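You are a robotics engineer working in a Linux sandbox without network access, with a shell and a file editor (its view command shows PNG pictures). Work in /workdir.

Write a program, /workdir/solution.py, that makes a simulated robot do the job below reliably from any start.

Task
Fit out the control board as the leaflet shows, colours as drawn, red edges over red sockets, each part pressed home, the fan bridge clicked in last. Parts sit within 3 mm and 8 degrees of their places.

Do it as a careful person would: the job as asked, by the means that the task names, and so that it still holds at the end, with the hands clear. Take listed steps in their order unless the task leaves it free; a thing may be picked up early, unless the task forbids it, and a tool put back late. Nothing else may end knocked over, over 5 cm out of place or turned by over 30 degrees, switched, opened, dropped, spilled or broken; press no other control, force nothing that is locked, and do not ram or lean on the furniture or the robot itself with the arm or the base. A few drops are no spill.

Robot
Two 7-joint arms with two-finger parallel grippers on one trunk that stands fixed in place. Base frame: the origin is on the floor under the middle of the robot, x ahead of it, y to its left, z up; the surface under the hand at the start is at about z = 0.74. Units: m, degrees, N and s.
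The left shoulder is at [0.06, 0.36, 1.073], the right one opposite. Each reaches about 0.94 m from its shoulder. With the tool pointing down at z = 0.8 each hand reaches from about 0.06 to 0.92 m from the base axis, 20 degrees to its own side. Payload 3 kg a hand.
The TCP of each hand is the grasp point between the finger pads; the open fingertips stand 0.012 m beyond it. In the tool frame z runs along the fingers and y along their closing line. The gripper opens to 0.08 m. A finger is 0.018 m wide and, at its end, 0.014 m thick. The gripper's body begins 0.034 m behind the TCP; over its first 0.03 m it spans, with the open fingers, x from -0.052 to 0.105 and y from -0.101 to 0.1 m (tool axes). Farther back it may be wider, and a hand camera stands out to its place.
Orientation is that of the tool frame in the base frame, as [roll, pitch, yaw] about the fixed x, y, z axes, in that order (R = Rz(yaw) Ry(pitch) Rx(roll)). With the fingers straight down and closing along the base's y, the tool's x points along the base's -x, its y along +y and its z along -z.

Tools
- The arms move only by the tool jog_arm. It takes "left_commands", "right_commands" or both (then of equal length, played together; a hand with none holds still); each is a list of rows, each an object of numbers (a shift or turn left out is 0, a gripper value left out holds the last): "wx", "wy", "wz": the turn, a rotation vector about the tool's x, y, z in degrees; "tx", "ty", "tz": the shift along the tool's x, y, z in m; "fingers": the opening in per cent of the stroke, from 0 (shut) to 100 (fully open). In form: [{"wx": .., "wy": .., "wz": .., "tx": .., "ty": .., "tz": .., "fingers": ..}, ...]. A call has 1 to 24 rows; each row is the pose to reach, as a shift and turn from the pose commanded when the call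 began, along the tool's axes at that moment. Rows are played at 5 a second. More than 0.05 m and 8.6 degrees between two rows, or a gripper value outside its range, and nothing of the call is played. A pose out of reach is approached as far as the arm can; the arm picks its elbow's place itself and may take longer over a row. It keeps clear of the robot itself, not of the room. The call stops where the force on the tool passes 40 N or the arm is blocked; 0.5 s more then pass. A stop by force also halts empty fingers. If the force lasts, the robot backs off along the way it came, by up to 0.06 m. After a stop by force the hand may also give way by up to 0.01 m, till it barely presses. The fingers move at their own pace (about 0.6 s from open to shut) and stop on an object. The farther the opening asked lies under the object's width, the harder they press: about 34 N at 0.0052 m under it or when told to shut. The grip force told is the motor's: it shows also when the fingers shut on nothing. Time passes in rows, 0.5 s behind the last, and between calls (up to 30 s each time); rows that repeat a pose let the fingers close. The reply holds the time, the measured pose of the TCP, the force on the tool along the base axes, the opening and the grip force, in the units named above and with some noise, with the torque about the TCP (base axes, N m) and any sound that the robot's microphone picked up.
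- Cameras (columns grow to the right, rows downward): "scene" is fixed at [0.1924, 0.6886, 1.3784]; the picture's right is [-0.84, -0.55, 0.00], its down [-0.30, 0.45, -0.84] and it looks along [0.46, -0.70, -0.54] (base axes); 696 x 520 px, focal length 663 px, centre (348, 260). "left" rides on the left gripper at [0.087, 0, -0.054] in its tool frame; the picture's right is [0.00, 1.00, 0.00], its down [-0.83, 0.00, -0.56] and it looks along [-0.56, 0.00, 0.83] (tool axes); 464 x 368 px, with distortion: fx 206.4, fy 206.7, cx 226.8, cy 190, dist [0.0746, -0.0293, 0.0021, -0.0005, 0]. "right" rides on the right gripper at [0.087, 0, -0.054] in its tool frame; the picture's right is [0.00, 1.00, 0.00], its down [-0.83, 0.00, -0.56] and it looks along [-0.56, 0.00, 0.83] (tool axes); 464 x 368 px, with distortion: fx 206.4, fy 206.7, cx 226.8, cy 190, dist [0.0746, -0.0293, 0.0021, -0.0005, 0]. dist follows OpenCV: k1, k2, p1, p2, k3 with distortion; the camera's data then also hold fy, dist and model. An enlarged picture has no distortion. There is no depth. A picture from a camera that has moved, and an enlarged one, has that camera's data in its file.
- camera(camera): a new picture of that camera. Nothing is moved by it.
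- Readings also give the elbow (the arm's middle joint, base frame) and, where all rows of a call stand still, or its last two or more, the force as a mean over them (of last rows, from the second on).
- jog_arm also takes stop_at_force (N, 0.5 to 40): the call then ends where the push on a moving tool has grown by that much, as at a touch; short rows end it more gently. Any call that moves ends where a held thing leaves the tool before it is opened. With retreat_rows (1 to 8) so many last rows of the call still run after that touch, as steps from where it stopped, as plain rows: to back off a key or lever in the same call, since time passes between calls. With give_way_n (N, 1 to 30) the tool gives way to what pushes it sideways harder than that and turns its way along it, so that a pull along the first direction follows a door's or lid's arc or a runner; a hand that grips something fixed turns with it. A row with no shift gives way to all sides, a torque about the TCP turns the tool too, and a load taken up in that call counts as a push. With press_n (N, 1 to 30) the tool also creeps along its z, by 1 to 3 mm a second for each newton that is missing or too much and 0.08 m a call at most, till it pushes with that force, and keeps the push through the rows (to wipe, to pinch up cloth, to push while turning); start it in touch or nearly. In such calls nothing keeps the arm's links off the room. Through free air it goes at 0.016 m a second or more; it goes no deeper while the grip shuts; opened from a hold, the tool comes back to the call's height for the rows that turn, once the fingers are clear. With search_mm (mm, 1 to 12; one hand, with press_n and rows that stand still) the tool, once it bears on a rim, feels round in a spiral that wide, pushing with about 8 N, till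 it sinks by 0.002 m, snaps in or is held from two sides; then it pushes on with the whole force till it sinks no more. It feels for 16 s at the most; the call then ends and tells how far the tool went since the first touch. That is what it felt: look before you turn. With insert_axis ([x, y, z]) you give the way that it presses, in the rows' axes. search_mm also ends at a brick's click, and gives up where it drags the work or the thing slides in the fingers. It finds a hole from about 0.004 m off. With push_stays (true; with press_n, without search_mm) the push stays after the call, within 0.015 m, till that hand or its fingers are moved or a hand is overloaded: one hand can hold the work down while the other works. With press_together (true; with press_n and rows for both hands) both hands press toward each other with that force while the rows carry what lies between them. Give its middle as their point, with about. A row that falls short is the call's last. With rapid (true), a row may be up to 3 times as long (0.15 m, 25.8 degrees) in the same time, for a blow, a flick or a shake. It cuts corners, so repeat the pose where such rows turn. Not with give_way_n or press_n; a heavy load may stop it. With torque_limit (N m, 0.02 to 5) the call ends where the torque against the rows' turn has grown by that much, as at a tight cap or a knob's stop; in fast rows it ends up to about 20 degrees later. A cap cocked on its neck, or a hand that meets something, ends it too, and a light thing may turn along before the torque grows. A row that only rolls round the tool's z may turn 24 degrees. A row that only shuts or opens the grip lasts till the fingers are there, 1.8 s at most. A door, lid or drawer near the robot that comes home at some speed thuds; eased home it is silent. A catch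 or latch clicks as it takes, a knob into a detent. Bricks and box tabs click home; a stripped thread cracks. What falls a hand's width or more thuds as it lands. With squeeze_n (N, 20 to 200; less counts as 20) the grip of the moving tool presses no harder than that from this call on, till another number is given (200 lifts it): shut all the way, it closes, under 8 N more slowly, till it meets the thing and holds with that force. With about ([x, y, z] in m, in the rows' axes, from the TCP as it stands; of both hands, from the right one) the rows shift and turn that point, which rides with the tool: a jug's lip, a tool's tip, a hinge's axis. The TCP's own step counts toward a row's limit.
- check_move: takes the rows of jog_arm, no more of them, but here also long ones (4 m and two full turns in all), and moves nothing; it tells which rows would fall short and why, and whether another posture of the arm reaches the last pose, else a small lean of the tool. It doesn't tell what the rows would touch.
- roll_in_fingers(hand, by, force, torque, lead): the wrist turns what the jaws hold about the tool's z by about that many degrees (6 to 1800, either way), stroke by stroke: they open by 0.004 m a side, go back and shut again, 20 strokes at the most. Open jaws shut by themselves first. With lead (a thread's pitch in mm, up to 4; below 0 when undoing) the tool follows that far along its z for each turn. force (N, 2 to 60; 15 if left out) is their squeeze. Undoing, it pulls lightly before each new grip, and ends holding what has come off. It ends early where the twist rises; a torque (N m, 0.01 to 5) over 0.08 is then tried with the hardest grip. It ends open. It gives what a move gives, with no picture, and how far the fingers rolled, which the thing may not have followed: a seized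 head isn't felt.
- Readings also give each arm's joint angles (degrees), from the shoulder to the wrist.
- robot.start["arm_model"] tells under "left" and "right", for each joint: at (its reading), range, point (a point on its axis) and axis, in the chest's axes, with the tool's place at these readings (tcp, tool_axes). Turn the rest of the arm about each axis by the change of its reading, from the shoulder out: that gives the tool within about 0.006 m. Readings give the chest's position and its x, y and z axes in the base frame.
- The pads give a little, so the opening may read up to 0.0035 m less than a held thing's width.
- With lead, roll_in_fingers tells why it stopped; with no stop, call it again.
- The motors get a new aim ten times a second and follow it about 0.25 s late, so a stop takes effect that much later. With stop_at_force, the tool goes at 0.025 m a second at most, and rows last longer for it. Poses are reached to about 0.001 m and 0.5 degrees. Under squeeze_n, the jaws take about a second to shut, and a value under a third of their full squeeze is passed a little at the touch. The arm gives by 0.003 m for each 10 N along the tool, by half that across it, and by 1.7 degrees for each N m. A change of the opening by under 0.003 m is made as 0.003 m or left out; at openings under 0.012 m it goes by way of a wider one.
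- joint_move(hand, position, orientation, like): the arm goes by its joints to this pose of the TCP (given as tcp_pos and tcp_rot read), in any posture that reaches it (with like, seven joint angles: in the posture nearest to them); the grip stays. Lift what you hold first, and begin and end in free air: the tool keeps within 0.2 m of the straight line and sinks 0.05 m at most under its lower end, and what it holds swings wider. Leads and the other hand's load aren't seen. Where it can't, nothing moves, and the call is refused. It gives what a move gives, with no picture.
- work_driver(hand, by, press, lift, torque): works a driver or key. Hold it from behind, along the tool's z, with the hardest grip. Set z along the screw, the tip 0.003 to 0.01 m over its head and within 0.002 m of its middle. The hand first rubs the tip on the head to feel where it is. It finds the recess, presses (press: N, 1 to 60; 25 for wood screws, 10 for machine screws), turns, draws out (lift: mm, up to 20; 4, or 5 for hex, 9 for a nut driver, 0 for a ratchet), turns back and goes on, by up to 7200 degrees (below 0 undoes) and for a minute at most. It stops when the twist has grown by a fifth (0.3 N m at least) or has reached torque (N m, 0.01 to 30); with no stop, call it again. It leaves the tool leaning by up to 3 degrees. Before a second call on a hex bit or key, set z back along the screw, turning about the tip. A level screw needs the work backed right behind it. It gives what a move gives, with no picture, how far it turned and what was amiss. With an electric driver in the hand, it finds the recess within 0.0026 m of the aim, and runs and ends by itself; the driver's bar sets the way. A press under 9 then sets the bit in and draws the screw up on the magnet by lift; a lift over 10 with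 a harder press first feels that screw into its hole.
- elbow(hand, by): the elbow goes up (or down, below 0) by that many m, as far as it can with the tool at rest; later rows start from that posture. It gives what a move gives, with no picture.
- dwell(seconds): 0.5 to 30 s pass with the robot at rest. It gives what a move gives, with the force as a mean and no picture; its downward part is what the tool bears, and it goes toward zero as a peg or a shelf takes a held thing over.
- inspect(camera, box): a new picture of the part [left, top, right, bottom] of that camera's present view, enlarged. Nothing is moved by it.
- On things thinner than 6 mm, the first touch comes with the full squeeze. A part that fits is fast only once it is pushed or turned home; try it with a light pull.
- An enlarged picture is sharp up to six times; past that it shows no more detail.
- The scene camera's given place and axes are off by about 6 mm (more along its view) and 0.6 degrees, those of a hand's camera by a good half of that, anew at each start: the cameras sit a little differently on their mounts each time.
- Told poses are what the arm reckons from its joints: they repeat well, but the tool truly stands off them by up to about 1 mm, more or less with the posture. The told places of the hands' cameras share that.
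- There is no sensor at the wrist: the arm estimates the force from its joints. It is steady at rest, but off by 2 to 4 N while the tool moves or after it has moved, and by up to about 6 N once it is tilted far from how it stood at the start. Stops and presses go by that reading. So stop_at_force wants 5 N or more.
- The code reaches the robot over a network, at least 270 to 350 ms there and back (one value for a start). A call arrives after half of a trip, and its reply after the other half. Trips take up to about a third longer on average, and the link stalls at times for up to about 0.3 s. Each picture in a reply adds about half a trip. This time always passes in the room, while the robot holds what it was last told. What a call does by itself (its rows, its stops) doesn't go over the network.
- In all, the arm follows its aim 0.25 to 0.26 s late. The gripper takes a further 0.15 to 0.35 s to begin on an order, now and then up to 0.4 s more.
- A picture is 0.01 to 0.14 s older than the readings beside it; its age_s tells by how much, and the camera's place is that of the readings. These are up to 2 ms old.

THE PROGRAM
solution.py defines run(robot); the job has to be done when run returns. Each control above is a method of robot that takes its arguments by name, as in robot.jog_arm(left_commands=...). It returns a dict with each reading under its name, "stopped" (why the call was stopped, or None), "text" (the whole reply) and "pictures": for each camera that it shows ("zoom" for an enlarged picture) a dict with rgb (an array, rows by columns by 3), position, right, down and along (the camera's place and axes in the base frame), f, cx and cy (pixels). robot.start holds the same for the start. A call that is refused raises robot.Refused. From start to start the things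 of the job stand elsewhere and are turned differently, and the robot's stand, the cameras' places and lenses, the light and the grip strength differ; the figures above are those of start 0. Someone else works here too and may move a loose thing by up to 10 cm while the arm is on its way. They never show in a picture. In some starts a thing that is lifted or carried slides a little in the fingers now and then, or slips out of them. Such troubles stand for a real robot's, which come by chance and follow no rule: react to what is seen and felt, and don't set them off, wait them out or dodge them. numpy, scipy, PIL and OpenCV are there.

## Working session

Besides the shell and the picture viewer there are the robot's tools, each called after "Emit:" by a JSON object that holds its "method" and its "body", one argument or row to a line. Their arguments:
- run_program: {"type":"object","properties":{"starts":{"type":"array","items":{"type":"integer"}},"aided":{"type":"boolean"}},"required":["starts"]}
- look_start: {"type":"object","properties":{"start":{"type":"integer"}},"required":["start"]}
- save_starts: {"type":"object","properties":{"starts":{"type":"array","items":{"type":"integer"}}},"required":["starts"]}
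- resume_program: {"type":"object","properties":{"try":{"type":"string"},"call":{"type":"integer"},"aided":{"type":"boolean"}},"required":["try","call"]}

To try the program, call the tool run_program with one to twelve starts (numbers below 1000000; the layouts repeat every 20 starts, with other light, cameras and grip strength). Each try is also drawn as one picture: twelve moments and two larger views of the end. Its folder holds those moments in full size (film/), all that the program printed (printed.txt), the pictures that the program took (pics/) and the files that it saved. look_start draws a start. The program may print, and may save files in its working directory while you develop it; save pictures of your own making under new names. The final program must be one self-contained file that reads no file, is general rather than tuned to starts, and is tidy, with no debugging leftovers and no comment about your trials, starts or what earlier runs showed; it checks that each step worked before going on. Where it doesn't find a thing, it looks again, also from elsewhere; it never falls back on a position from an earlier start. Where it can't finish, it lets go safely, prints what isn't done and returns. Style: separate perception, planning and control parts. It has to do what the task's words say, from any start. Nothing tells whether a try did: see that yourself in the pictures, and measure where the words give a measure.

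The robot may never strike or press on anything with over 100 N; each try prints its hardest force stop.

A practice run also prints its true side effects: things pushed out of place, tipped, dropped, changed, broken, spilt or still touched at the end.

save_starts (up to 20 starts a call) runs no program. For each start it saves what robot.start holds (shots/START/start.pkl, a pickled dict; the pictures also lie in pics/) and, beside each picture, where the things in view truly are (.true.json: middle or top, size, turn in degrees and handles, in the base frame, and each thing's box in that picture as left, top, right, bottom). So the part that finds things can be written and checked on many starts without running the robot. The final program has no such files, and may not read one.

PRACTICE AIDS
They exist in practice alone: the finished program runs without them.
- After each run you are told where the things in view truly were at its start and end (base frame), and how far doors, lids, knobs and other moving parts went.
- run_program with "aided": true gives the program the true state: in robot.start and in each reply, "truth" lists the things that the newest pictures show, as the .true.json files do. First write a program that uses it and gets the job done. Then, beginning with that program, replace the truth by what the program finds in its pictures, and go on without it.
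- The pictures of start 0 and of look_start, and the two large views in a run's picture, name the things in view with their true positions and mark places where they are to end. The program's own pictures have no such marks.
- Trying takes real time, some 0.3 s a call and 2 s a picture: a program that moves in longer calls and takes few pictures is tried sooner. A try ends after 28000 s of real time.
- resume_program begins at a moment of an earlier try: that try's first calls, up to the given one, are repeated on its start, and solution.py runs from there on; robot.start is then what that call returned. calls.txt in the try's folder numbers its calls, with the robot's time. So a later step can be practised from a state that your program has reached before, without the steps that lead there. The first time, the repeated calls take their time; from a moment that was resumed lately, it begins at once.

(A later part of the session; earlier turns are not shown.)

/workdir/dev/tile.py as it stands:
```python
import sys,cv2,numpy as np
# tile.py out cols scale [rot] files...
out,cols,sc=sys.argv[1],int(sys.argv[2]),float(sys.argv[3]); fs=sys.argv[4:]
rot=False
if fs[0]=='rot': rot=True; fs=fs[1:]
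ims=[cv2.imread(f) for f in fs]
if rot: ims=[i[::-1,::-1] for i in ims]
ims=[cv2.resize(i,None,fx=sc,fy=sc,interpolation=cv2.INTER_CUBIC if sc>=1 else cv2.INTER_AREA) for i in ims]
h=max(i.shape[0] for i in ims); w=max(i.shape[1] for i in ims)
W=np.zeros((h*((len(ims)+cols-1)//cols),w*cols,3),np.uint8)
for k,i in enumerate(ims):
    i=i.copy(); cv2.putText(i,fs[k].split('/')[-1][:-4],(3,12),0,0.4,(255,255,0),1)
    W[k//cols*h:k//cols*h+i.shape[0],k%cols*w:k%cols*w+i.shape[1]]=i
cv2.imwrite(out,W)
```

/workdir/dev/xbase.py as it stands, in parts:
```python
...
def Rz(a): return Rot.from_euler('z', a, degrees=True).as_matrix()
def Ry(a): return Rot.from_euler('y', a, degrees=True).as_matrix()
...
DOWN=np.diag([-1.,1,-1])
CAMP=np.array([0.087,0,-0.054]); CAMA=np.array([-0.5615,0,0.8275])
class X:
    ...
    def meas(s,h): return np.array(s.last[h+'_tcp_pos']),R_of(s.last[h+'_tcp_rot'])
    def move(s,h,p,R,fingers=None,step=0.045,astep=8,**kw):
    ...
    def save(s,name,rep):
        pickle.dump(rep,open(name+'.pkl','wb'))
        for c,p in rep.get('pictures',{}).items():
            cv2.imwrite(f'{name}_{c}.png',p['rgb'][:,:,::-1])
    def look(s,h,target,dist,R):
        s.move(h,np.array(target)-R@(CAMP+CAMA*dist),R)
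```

View /workdir/v/a.png

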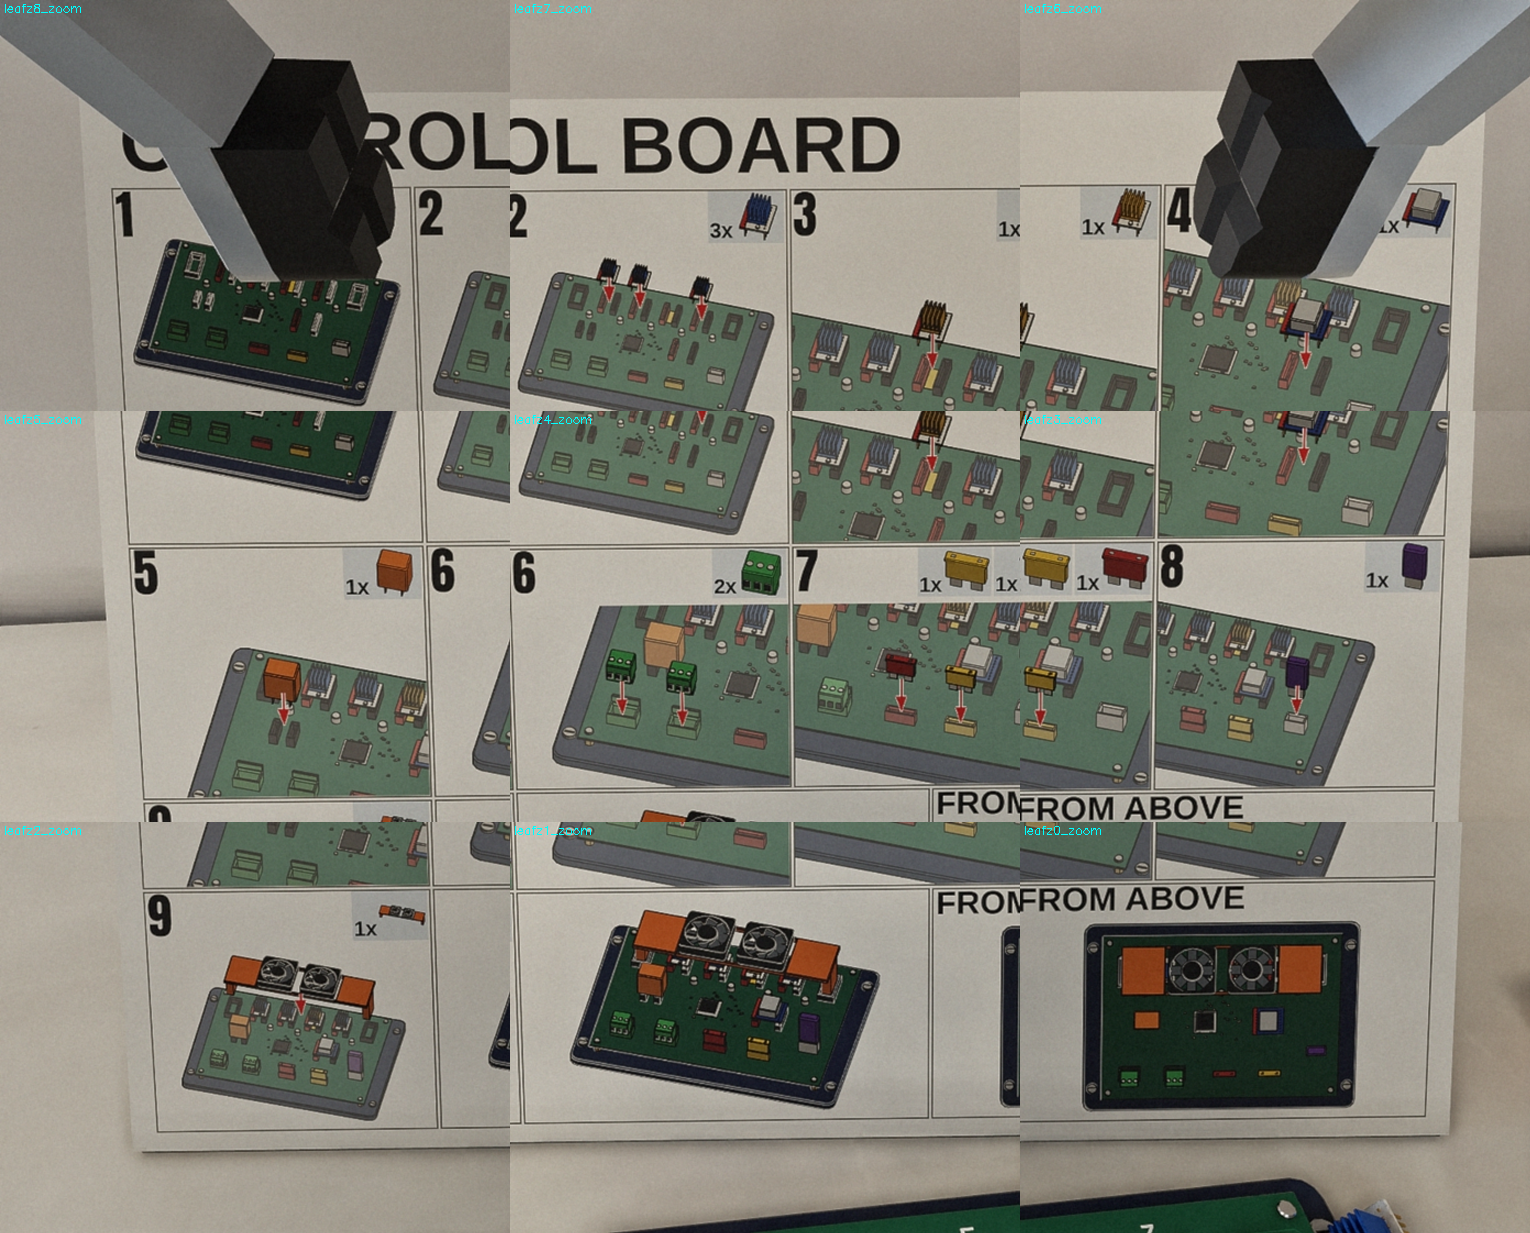

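View /workdir/v/b.png

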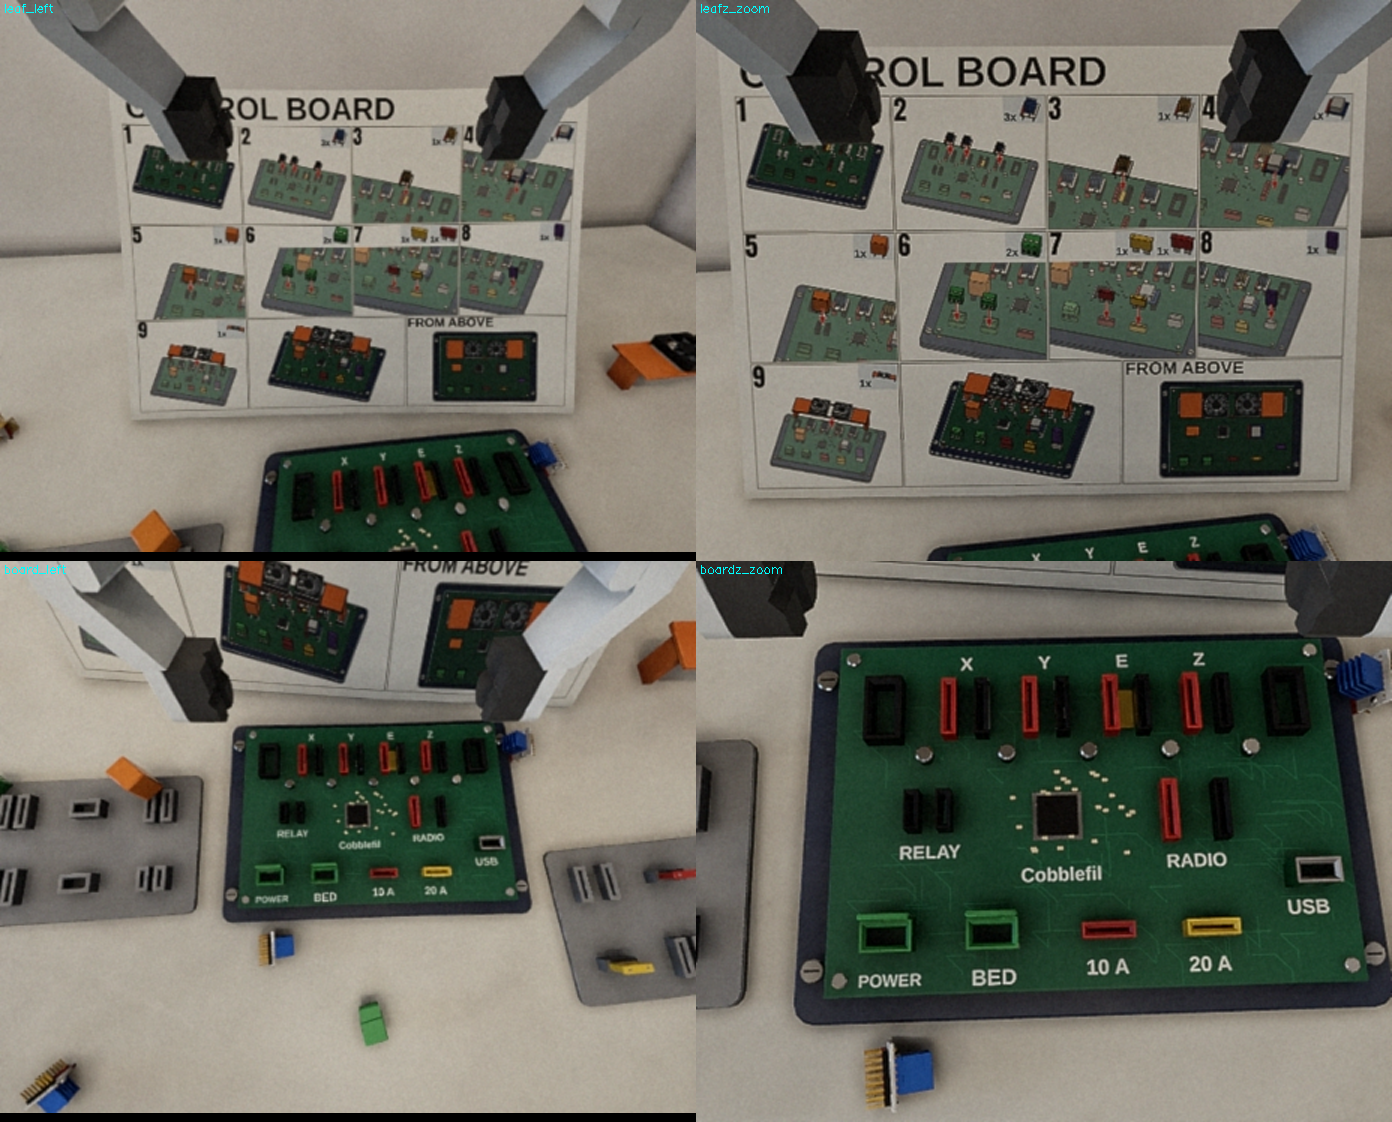

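```bash
cd /workdir; cat >> dev/xbase.py <<'EOF'
    def campose(s,h):
        p,R=s.meas(h)
        return p+R@CAMP, R@np.array([[0,1,0],[-0.8275,0,-0.5615],[-0.5615,0,0.8275]]).T
    def zoom(s,h,point,size,name=None,minw=78):
        c,Rc=s.campose(h); q=Rc.T@(np.array(point)-c)
        x,y=q[:2]/q[2]; r2=x*x+y*y; k=1+0.0746*r2-0.0293*r2*r2
        u,v=226.8+206.4*x*k,190+206.7*y*k
        w=max(minw,206.4*size/q[2]); hh=w*368/464
        u=np.clip(u,w/2,464-w/2); v=np.clip(v,hh/2,368-hh/2)
        r=s.r.inspect(camera=h,box=[int(round(u-w/2)),int(round(v-hh/2)),int(round(u+w/2)),int(round(v+hh/2))])
        r['tool']=s.meas(h); r['hand']=h; r['width']=s.last[h+'_width']
        if name: s.save(name,r)
        return r
    def grip(s,h,f,n=3,**kw):
        s.last=s.r.jog_arm(**{h+'_commands':[{'fingers':f}]*n},**kw); return s.last
    def orbit(s,h,name,c,yaws,size=0.05,up=0.045,back=0.0):
        for a in yaws:
            R=Rz(a)@DOWN
            s.move(h,np.array(c)+[0,0,up]+R@np.array([back,0,0]),R)
            s.zoom(h,c,size,f'{name}_{a}')
        p,R=s.cmd[h]; s.move(h,[p[0],p[1],0.9],R)
EOF
cat > dev/e2.py <<'EOF'
def run(robot):
    x=X(robot)
    x.move('right',[0.45,-0.35,1.05],DOWN)
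    x.move('left',[0.508,0.162,0.9],DOWN)
    x.orbit('left','drv',[0.508,0.162,0.749],[-140,-95,-50,-5,40,85],up=0.035)
    x.move('left',[0.538,-0.042,0.9],Rz(85)@DOWN)
    x.orbit('left','plug',[0.538,-0.042,0.747],[85,13,-32,-77,-122,-167],up=0.045)
    x.move('left',[0.70,0.125,0.9],Rz(-90)@DOWN)
    x.orbit('left','relay',[0.71,0.125,0.762],[-90,-41,10,49],up=0.04,back=0.02)
    x.move('left',[0.5,0.35,1.0],DOWN)
    x.move('right',[0.674,-0.393,0.9],DOWN)
    x.orbit('right','radio',[0.674,-0.393,0.75],[-67,-22,23,68,113],up=0.045)
    x.move('right',[0.578,-0.319,0.9],Rz(94)@DOWN)
    x.orbit('right','stick',[0.578,-0.319,0.766],[94,45,4],up=0.045,size=0.065,back=0.02)
    x.move('right',[0.57,-0.216,0.9],Rz(4)@DOWN)
    x.orbit('right','fuse',[0.57,-0.216,0.756],[4,45,94],up=0.05)
    x.move('right',[0.808,-0.375,0.9],Rz(60)@DOWN)
    x.orbit('right','bridge',[0.808,-0.375,0.763],[60,30,0,-60],up=0.06,size=0.2,back=0.02)
EOF
cat dev/xbase.py dev/e2.py > solution.py
```

```text
(no output)
```

Emit:
{"method": "run_program", "body": {
  "starts": [0]
}}

```text
start 0: the program ran to its end; ended at 110 s after 78 calls; force stops 0; side effects: none; picture: runs/003_start0/film.png
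truly, at the start (base frame, m): stepper driver middle [0.81, 0.308, 0.749], turned 140.0 degrees; terminal plug middle [0.711, 0.244, 0.751], turned 55.0 degrees; relay middle [0.71, 0.125, 0.762], turned -131.0 degrees; stepper driver middle [0.508, 0.162, 0.749], turned -142.0 degrees; terminal plug middle [0.538, -0.042, 0.747], turned -77.0 degrees; stepper driver middle [0.587, 0.025, 0.749], turned -85.0 degrees; blade fuse middle [0.57, -0.216, 0.756], turned -86.0 degrees; stepper driver middle [0.738, -0.17, 0.752], turned -94.0 degrees; firmware stick middle [0.578, -0.319, 0.766], turned -86.0 degrees; radio module middle [0.674, -0.393, 0.75], turned -67.0 degrees; blade fuse middle [0.63, -0.263, 0.756], turned -86.0 degrees; fan bridge middle [0.808, -0.375, 0.763], turned -89.0 degrees; parts holder middle [0.665, 0.168, 0.746], turned -88.0 degrees; parts holder middle [0.602, -0.265, 0.748], turned -86.0 degrees; leaflet middle [0.889, -0.022, 0.873], turned -95.0 degrees
truly, at the end (base frame, m): stepper driver middle [0.81, 0.308, 0.749], turned 140.0 degrees; terminal plug middle [0.711, 0.244, 0.751], turned 55.0 degrees; relay middle [0.71, 0.125, 0.762], turned -131.0 degrees; stepper driver middle [0.508, 0.162, 0.749], turned -142.0 degrees; terminal plug middle [0.538, -0.042, 0.747], turned -77.0 degrees; stepper driver middle [0.587, 0.025, 0.749], turned -85.0 degrees; blade fuse middle [0.57, -0.216, 0.756], turned -86.0 degrees; stepper driver middle [0.738, -0.17, 0.752], turned -94.0 degrees; firmware stick middle [0.578, -0.319, 0.766], turned -86.0 degrees; radio module middle [0.674, -0.393, 0.75], turned -67.0 degrees; blade fuse middle [0.63, -0.263, 0.756], turned -86.0 degrees; fan bridge middle [0.871, -0.349, 0.757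], turned -88.0 degrees; parts holder middle [0.602, -0.265, 0.748], turned -86.0 degrees; leaflet middle [0.889, -0.022, 0.873], turned -95.0 degrees; parts holder middle [0.665, 0.168, 0.746], turned -88.0 degrees; folded teal t-shirt middle [0.693, 0.638, 0.769], turned -89.0 degrees
```

```bash
cd /workdir; cd runs/003*; python3 ../../dev/tile.py ../../v/a.png 3 1.1 rot drv_*.png plug_*.png;  python3 ../../dev/tile.py ../../v/b.png 3 1.1 rot relay_*.png radio_*.png; python3 ../../dev/tile.py ../../v/c.png 3 1.1 rot stick_*.png fuse_*.png bridge_*.png
```

```text
(no output)
```

View /workdir/v/a.png

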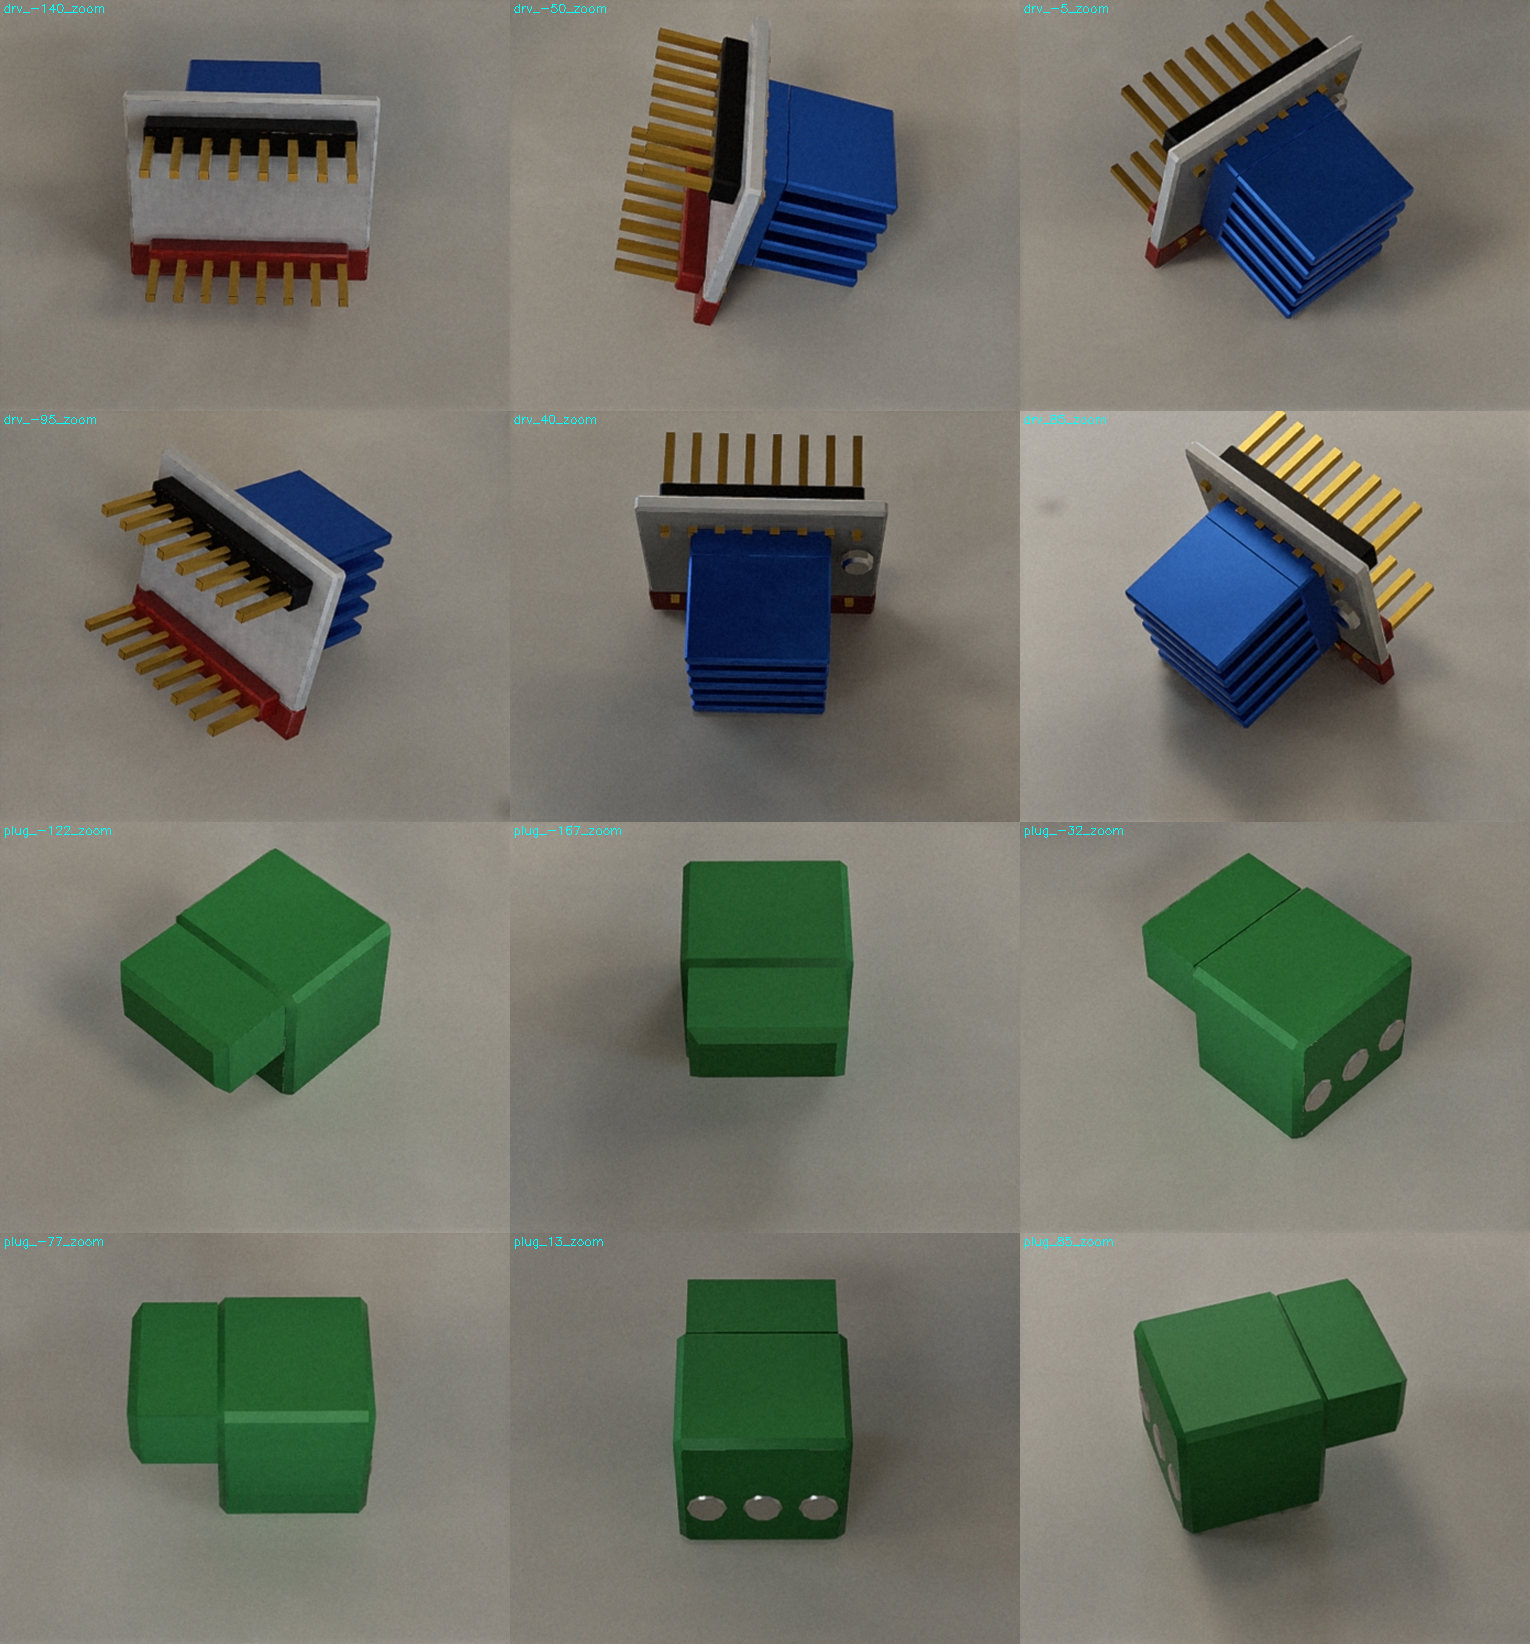

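View /workdir/v/b.png

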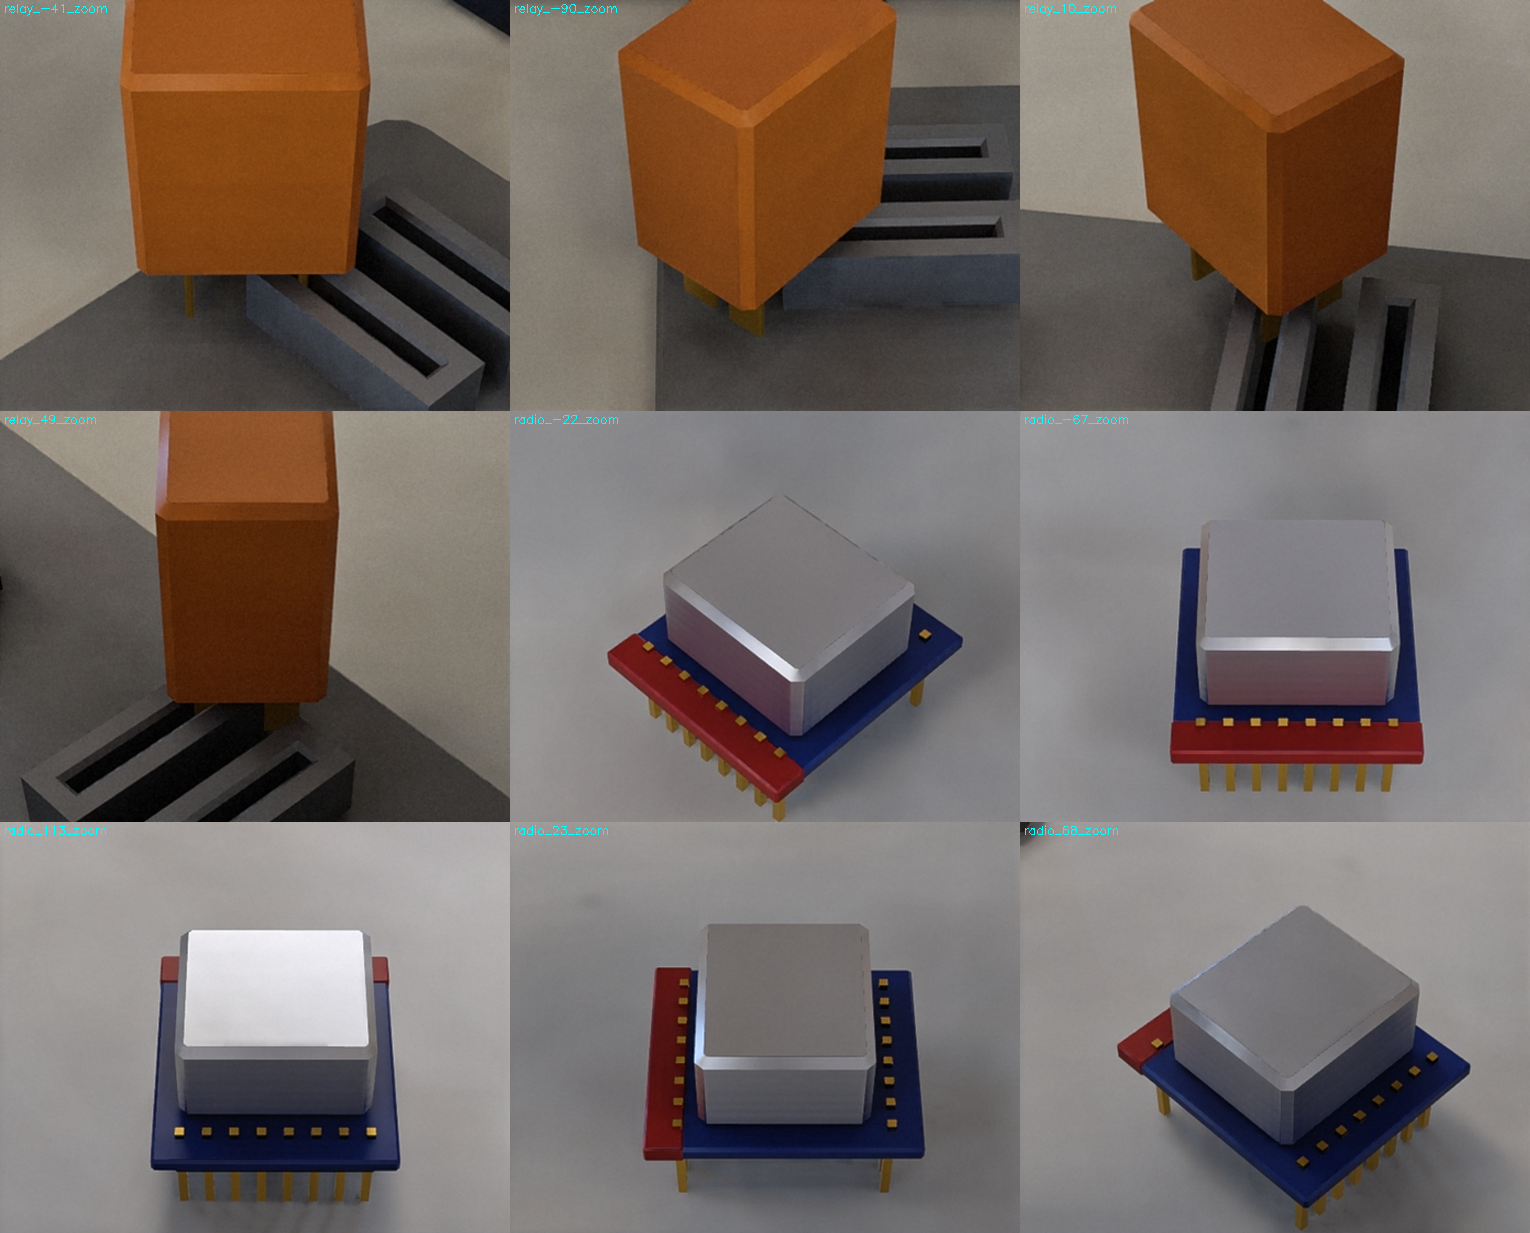

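View /workdir/v/c.png

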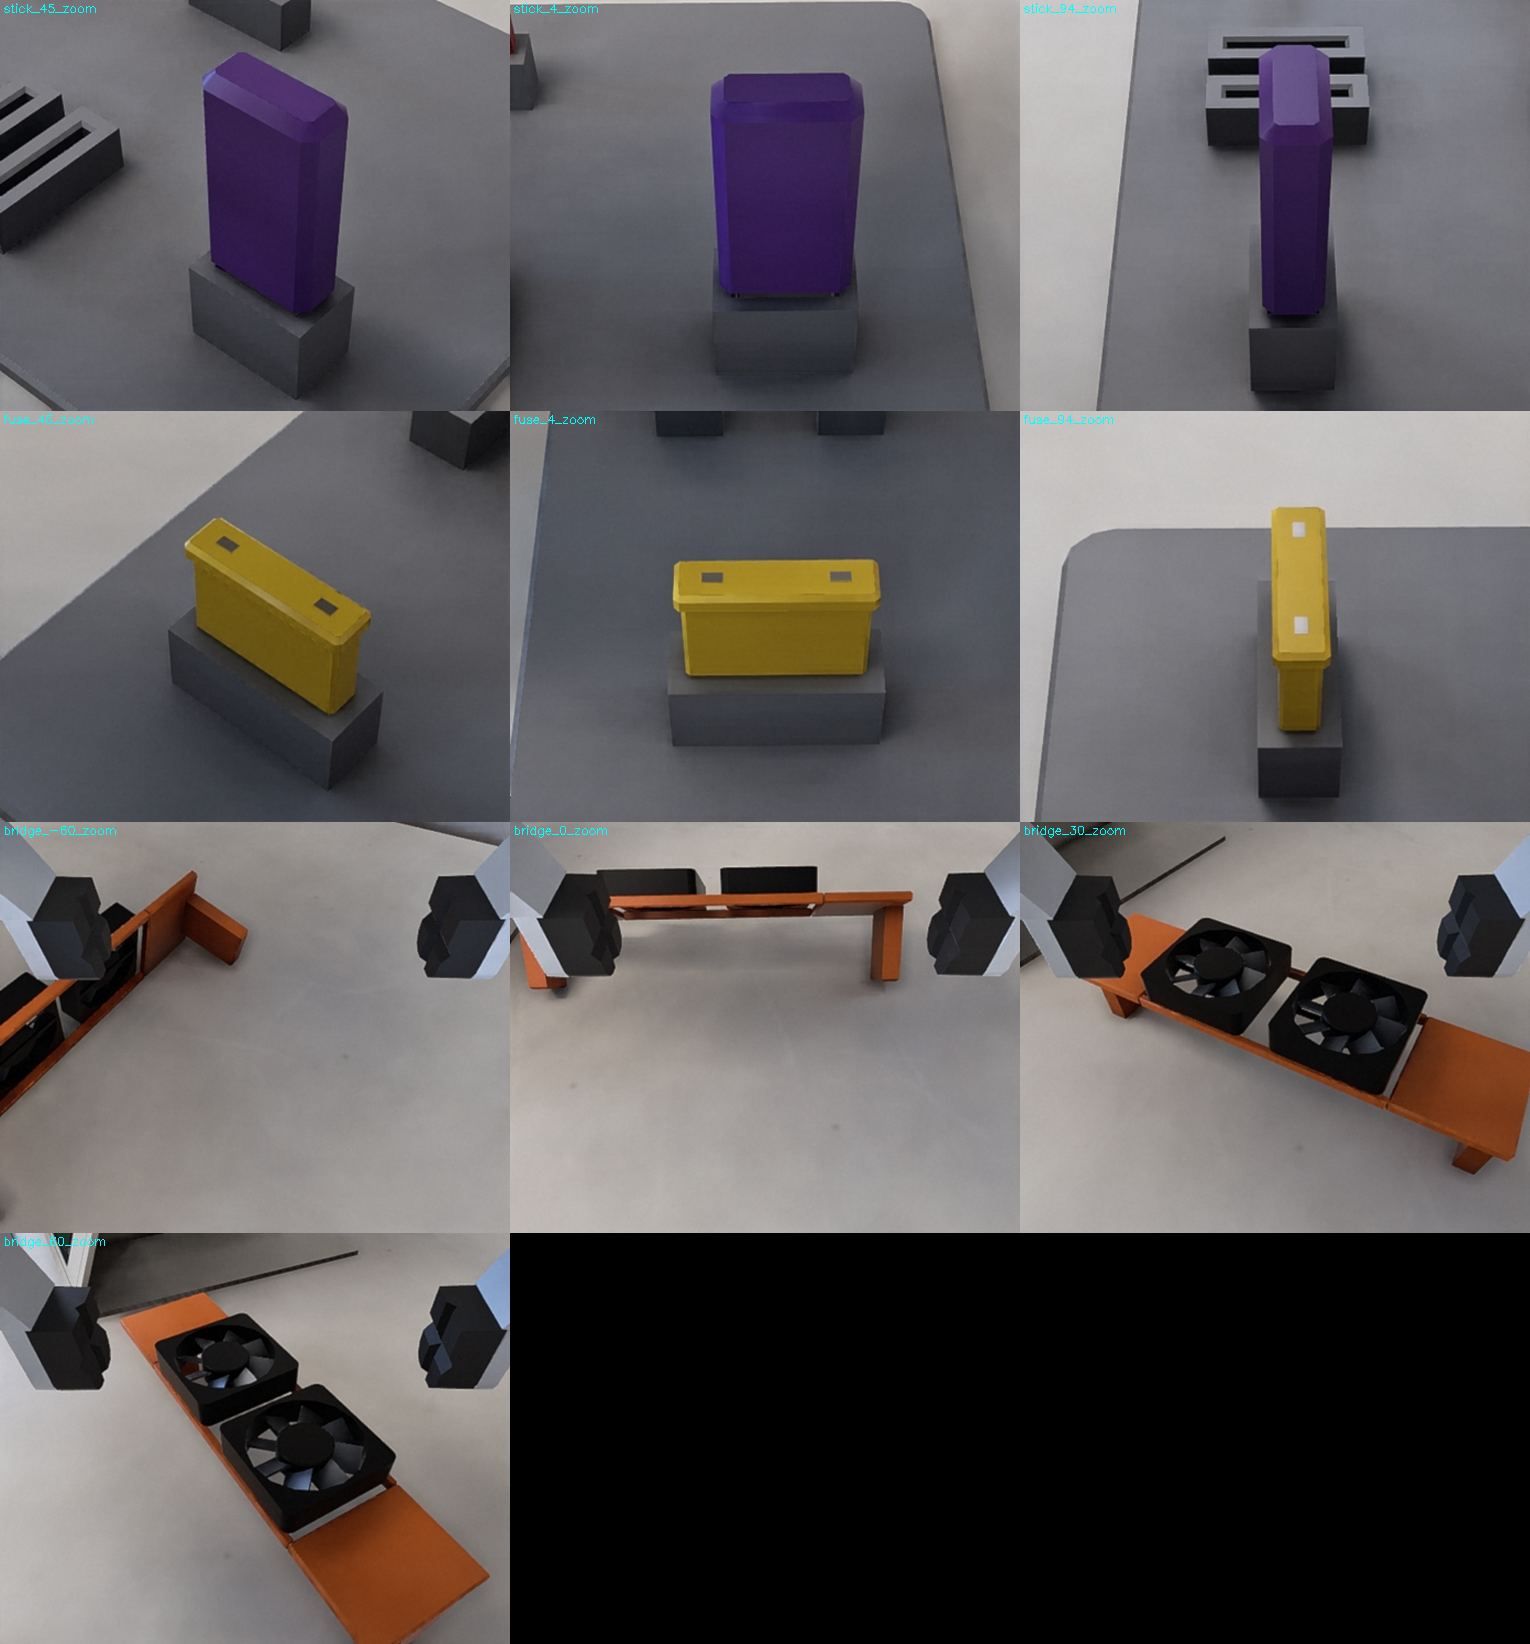

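View /workdir/runs/003_start0/film.png

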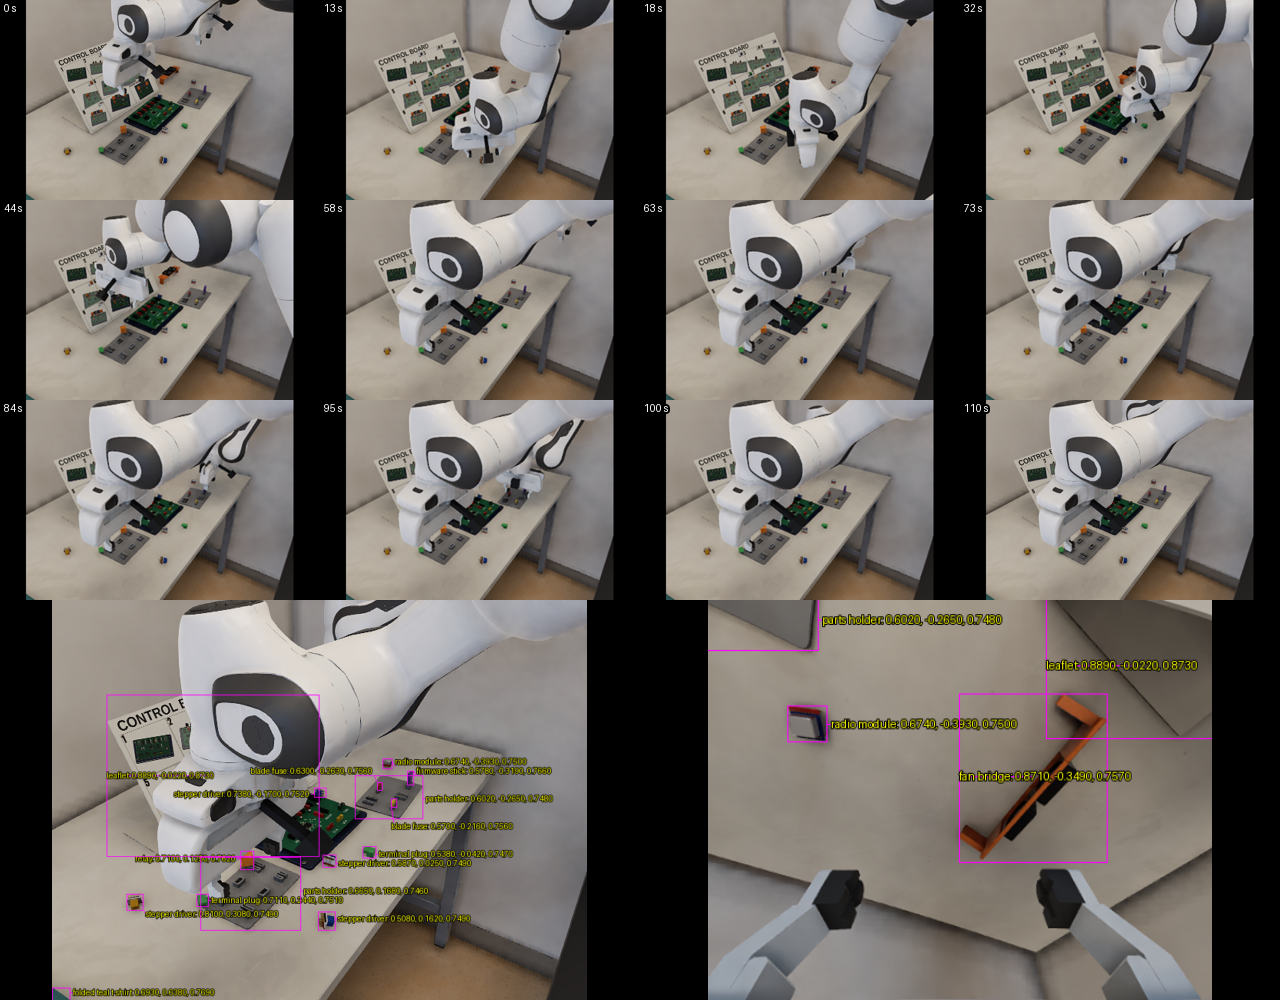

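```bash
cd /workdir/runs/003_start0; cat printed.txt | cut -c1-200; tail -12 calls.txt; python3 -c "
import pickle
for n in ['bridge_60','bridge_30','bridge_0','drv_40']:
    r=pickle.load(open(n+'.pkl','rb')); print(r['tool'][0],{k:v for k,v in r['pictures']['zoom'].items() if k!='rgb'}, r['text'])
"
```

```text
67 95.3 s inspect
68 96.9 s jog_arm
69 99.2 s jog_arm
70 100.4 s jog_arm
71 100.7 s inspect
72 102.6 s jog_arm
73 102.9 s inspect
74 104.7 s jog_arm
75 105.1 s inspect
76 107.7 s jog_arm
77 108.0 s inspect
78 109.4 s jog_arm
[ 0.7978 -0.3935  0.8234] {'position': array([ 0.7536, -0.4695,  0.8768]), 'right': array([-8.644e-01,  5.029e-01, -6.000e-04]), 'down': array([0.4159, 0.7155, 0.5614]), 'along': array([ 0.2828,  0.485 , -0.8275]), 'f': 371.1, 'cx': 230.5, 'cy': 129.9, 'age_s': 0.128} 1.80 times; it has an f, cx and cy of its own
[ 0.7906 -0.3855  0.8233] {'position': array([ 0.7152, -0.4303,  0.8768]), 'right': array([-5.019e-01,  8.650e-01,  6.000e-04]), 'down': array([0.7152, 0.4147, 0.5626]), 'along': array([ 0.4864,  0.2828, -0.8267]), 'f': 368.4, 'cx': 230.5, 'cy': 131.2, 'age_s': 0.107} 1.78 times; it has an f, cx and cy of its own
[ 0.7882 -0.3756  0.8233] {'position': array([ 0.7007, -0.3767,  0.8765]), 'right': array([0.001, 1.   , 0.002]), 'down': array([ 0.8259, -0.002 ,  0.5637]), 'along': array([ 0.5637,  0.0011, -0.8259]), 'f': 368.4, 'cx': 230.5, 'cy': 133.0, 'age_s': 0.106} 1.78 times; it has an f, cx and cy of its own
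[0.5083 0.1624 0.7846] {'position': array([0.4417, 0.1053, 0.8383]), 'right': array([-0.6398,  0.7686,  0.0034]), 'down': array([0.6379, 0.5285, 0.5602]), 'along': array([ 0.4287,  0.3605, -0.8284]), 'f': 1131.2, 'cx': 233.4, 'cy': -8.2, 'age_s': 0.101} 5.48 times; it has an f, cx and cy of its own
```

```bash
cd /workdir; cat > dev/e3.py <<'EOF'
def run(robot):
    x=X(robot)
    # left horizontal pointing -y, camera up ; right looks
    P=np.array([0.45,-0.0,0.98])
    x.move('right',[0.45,-0.35,1.10],DOWN)
    RL=np.array([[0,0,1],[-1,0,0],[0,-1,0]],float).T
    print(np.linalg.det(RL))
    r=robot.joint_move(hand='left',position=list(P),orientation=list(Rot.from_matrix(RL).as_euler('xyz',degrees=True)))
    print(r['text']); x.last=r; x.cmd['left']=(P,RL)
    for i,(R,d) in enumerate([(Rz(0)@DOWN,0.2),(Rz(45)@DOWN,0.2),(Rz(90)@DOWN,0.2),(Rz(90)@Ry(-25)@DOWN,0.2),(Rz(-10)@Ry(25)@DOWN,0.2)]):
        x.look('right',P,d,R)
        print(x.last['text'][:0],x.meas('left')[0],x.meas('right')[0])
        x.save(f'g{i}',robot.camera(camera='right'))
        x.zoom('right',P+[0.045,0,0],0.05,f'f{i}')
        x.zoom('right',P+[0.0,0.06,0],0.25,f'b{i}')
    x.save('sc',robot.inspect(camera='scene',box=[250,100,600,400]))
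    for f in (100,50,25,0):
        x.grip('left',f,5); print(f,x.last['left_width'],x.last['left_grip_force'])
        x.zoom('left',P,0.1 if f>50 else 0.06,f'own{f}')
    x.grip('left',25,5)
    x.move('right',[0.45,-0.15,1.1],DOWN)
    # side view of the left hand
    RL2=np.array([[1,0,0],[0,0,1],[0,-1,0]],float).T
    x.move('left',P,RL2)
    x.look('right',P+[0,0.0,0],0.26,Rz(-10)@Ry(25)@DOWN)
    x.zoom('right',P+[0.0,0.06,0],0.3,f's0')
    x.zoom('right',P+[0.0,0.0,0],0.06,f's1')
    print(x.last['text'])
EOF
cat dev/xbase.py dev/e3.py > solution.py
```

```text
(no output)
```

Emit:
{"method": "run_program", "body": {
  "starts": [0]
}}

```text
start 0: the program ran to its end; ended at 49 s after 37 calls; force stops 0; side effects: none; picture: runs/004_start0/film.png
truly, at the start (base frame, m): stepper driver middle [0.81, 0.308, 0.749], turned 140.0 degrees; terminal plug middle [0.711, 0.244, 0.751], turned 55.0 degrees; relay middle [0.71, 0.125, 0.762], turned -131.0 degrees; stepper driver middle [0.508, 0.162, 0.749], turned -142.0 degrees; terminal plug middle [0.538, -0.042, 0.747], turned -77.0 degrees; stepper driver middle [0.587, 0.025, 0.749], turned -85.0 degrees; blade fuse middle [0.57, -0.216, 0.756], turned -86.0 degrees; stepper driver middle [0.738, -0.17, 0.752], turned -94.0 degrees; firmware stick middle [0.578, -0.319, 0.766], turned -86.0 degrees; radio module middle [0.674, -0.393, 0.75], turned -67.0 degrees; blade fuse middle [0.63, -0.263, 0.756], turned -86.0 degrees; fan bridge middle [0.808, -0.375, 0.763], turned -89.0 degrees; parts holder middle [0.665, 0.168, 0.746], turned -88.0 degrees; parts holder middle [0.602, -0.265, 0.748], turned -86.0 degrees; leaflet middle [0.889, -0.022, 0.873], turned -95.0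 degrees
truly, at the end (base frame, m): stepper driver middle [0.81, 0.308, 0.749], turned 140.0 degrees; terminal plug middle [0.711, 0.244, 0.751], turned 55.0 degrees; relay middle [0.71, 0.125, 0.762], turned -131.0 degrees; stepper driver middle [0.508, 0.162, 0.749], turned -142.0 degrees; terminal plug middle [0.538, -0.042, 0.747], turned -77.0 degrees; stepper driver middle [0.587, 0.025, 0.749], turned -85.0 degrees; blade fuse middle [0.57, -0.216, 0.756], turned -86.0 degrees; stepper driver middle [0.738, -0.17, 0.752], turned -94.0 degrees; firmware stick middle [0.578, -0.319, 0.766], turned -86.0 degrees; fan bridge middle [0.808, -0.375, 0.763], turned -89.0 degrees; parts holder middle [0.665, 0.168, 0.746], turned -88.0 degrees; parts holder middle [0.602, -0.265, 0.748], turned -86.0 degrees
1.0
<frozen runpy>:88: UserWarning: Gimbal lock detected. Setting third angle to zero since it is not possible to uniquely determine all angles.
time: 5.1
left_tcp_pos: [0.4502, 0.0, 0.9798]
left_tcp_rot: [-74.0, -90.0, 164.0]
left_contact_force: [2.4, 0.5, -0.2]
left_ft_torque: [-0.19, -0.34, -0.61]
left_width: 0.0801
left_grip_force: 0.1
left_joint angles: [5.6, 11.6, 18.0, 142.5, 109.6, 76.9, 23.4]
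left_elbow: [0.1969, 0.321, 1.3672]
right_tcp_pos: [0.4501, -0.3503, 1.1001]
right_tcp_rot: [-180.0, 0.0, 180.0]
right_contact_force: [-0.2, -2.3, 1.3]
right_ft_torque: [0.03, -0.04, -0.02]
right_width: 0.0801
right_grip_force: 0.1
right_joint angles: [2.7, -29.1, -1.1, 143.4, -0.6, 65.8, 1.9]
right_elbow: [-0.022, -0.365, 1.389]
chest position: [-0.0001, -0.0001, 1.0728]
chest axes: [[1.0, 0.0, 0.0], [0.0, 1.0, 0.0], [0.0, 0.0, 1.0]]
 [ 4.500e-01 -3.000e-04  9.799e-01] [ 4.2510e-01 -8.0000e-04  1.0915e+00]
 [ 4.501e-01 -2.000e-04  9.799e-01] [ 0.4324 -0.0189  1.0914]
 [ 4.501e-01 -2.000e-04  9.799e-01] [ 0.4496 -0.0253  1.0913]
 [ 4.500e-01 -2.000e-04  9.799e-01] [ 0.4503 -0.0705  1.0703]
 [ 4.499e-01 -2.000e-04  9.800e-01] [ 0.4737 -0.0046  1.0925]
100 0.0801 0.1
50 0.04 0.0
25 0.0199 0.0
0 0.0 26.4
time: 47.7
left_tcp_pos: [0.4501, -0.0001, 0.9802]
left_tcp_rot: [90.1, 0.0, 0.1]
left_contact_force: [2.2, 0.9, 0.7]
left_ft_torque: [-0.16, 0.01, -0.52]
left_width: 0.0199
left_grip_force: 0.1
left_joint angles: [3.1, 11.7, 20.6, 142.5, 109.5, 76.3, 113.3]
left_elbow: [0.198, 0.324, 1.367]
right_tcp_pos: [0.4639, -0.0031, 1.1514]
right_tcp_rot: [179.8, -24.9, 170.1]
right_contact_force: [0.3, -1.4, 1.0]
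right_ft_torque: [0.2, -0.03, -0.05]
right_width: 0.0801
right_grip_force: 0.1
right_joint angles: [17.3, 7.3, 18.6, 96.8, 15.5, 93.7, 44.7]
right_elbow: [0.1649, -0.3, 1.3759]
right joints allow a turn about the tool's z of: [70.0, -250.0]
chest position: [-0.0001, -0.0001, 1.0728]
chest axes: [[1.0, 0.0, 0.0], [0.0, 1.0, 0.0], [0.0, 0.0, 1.0]]
```

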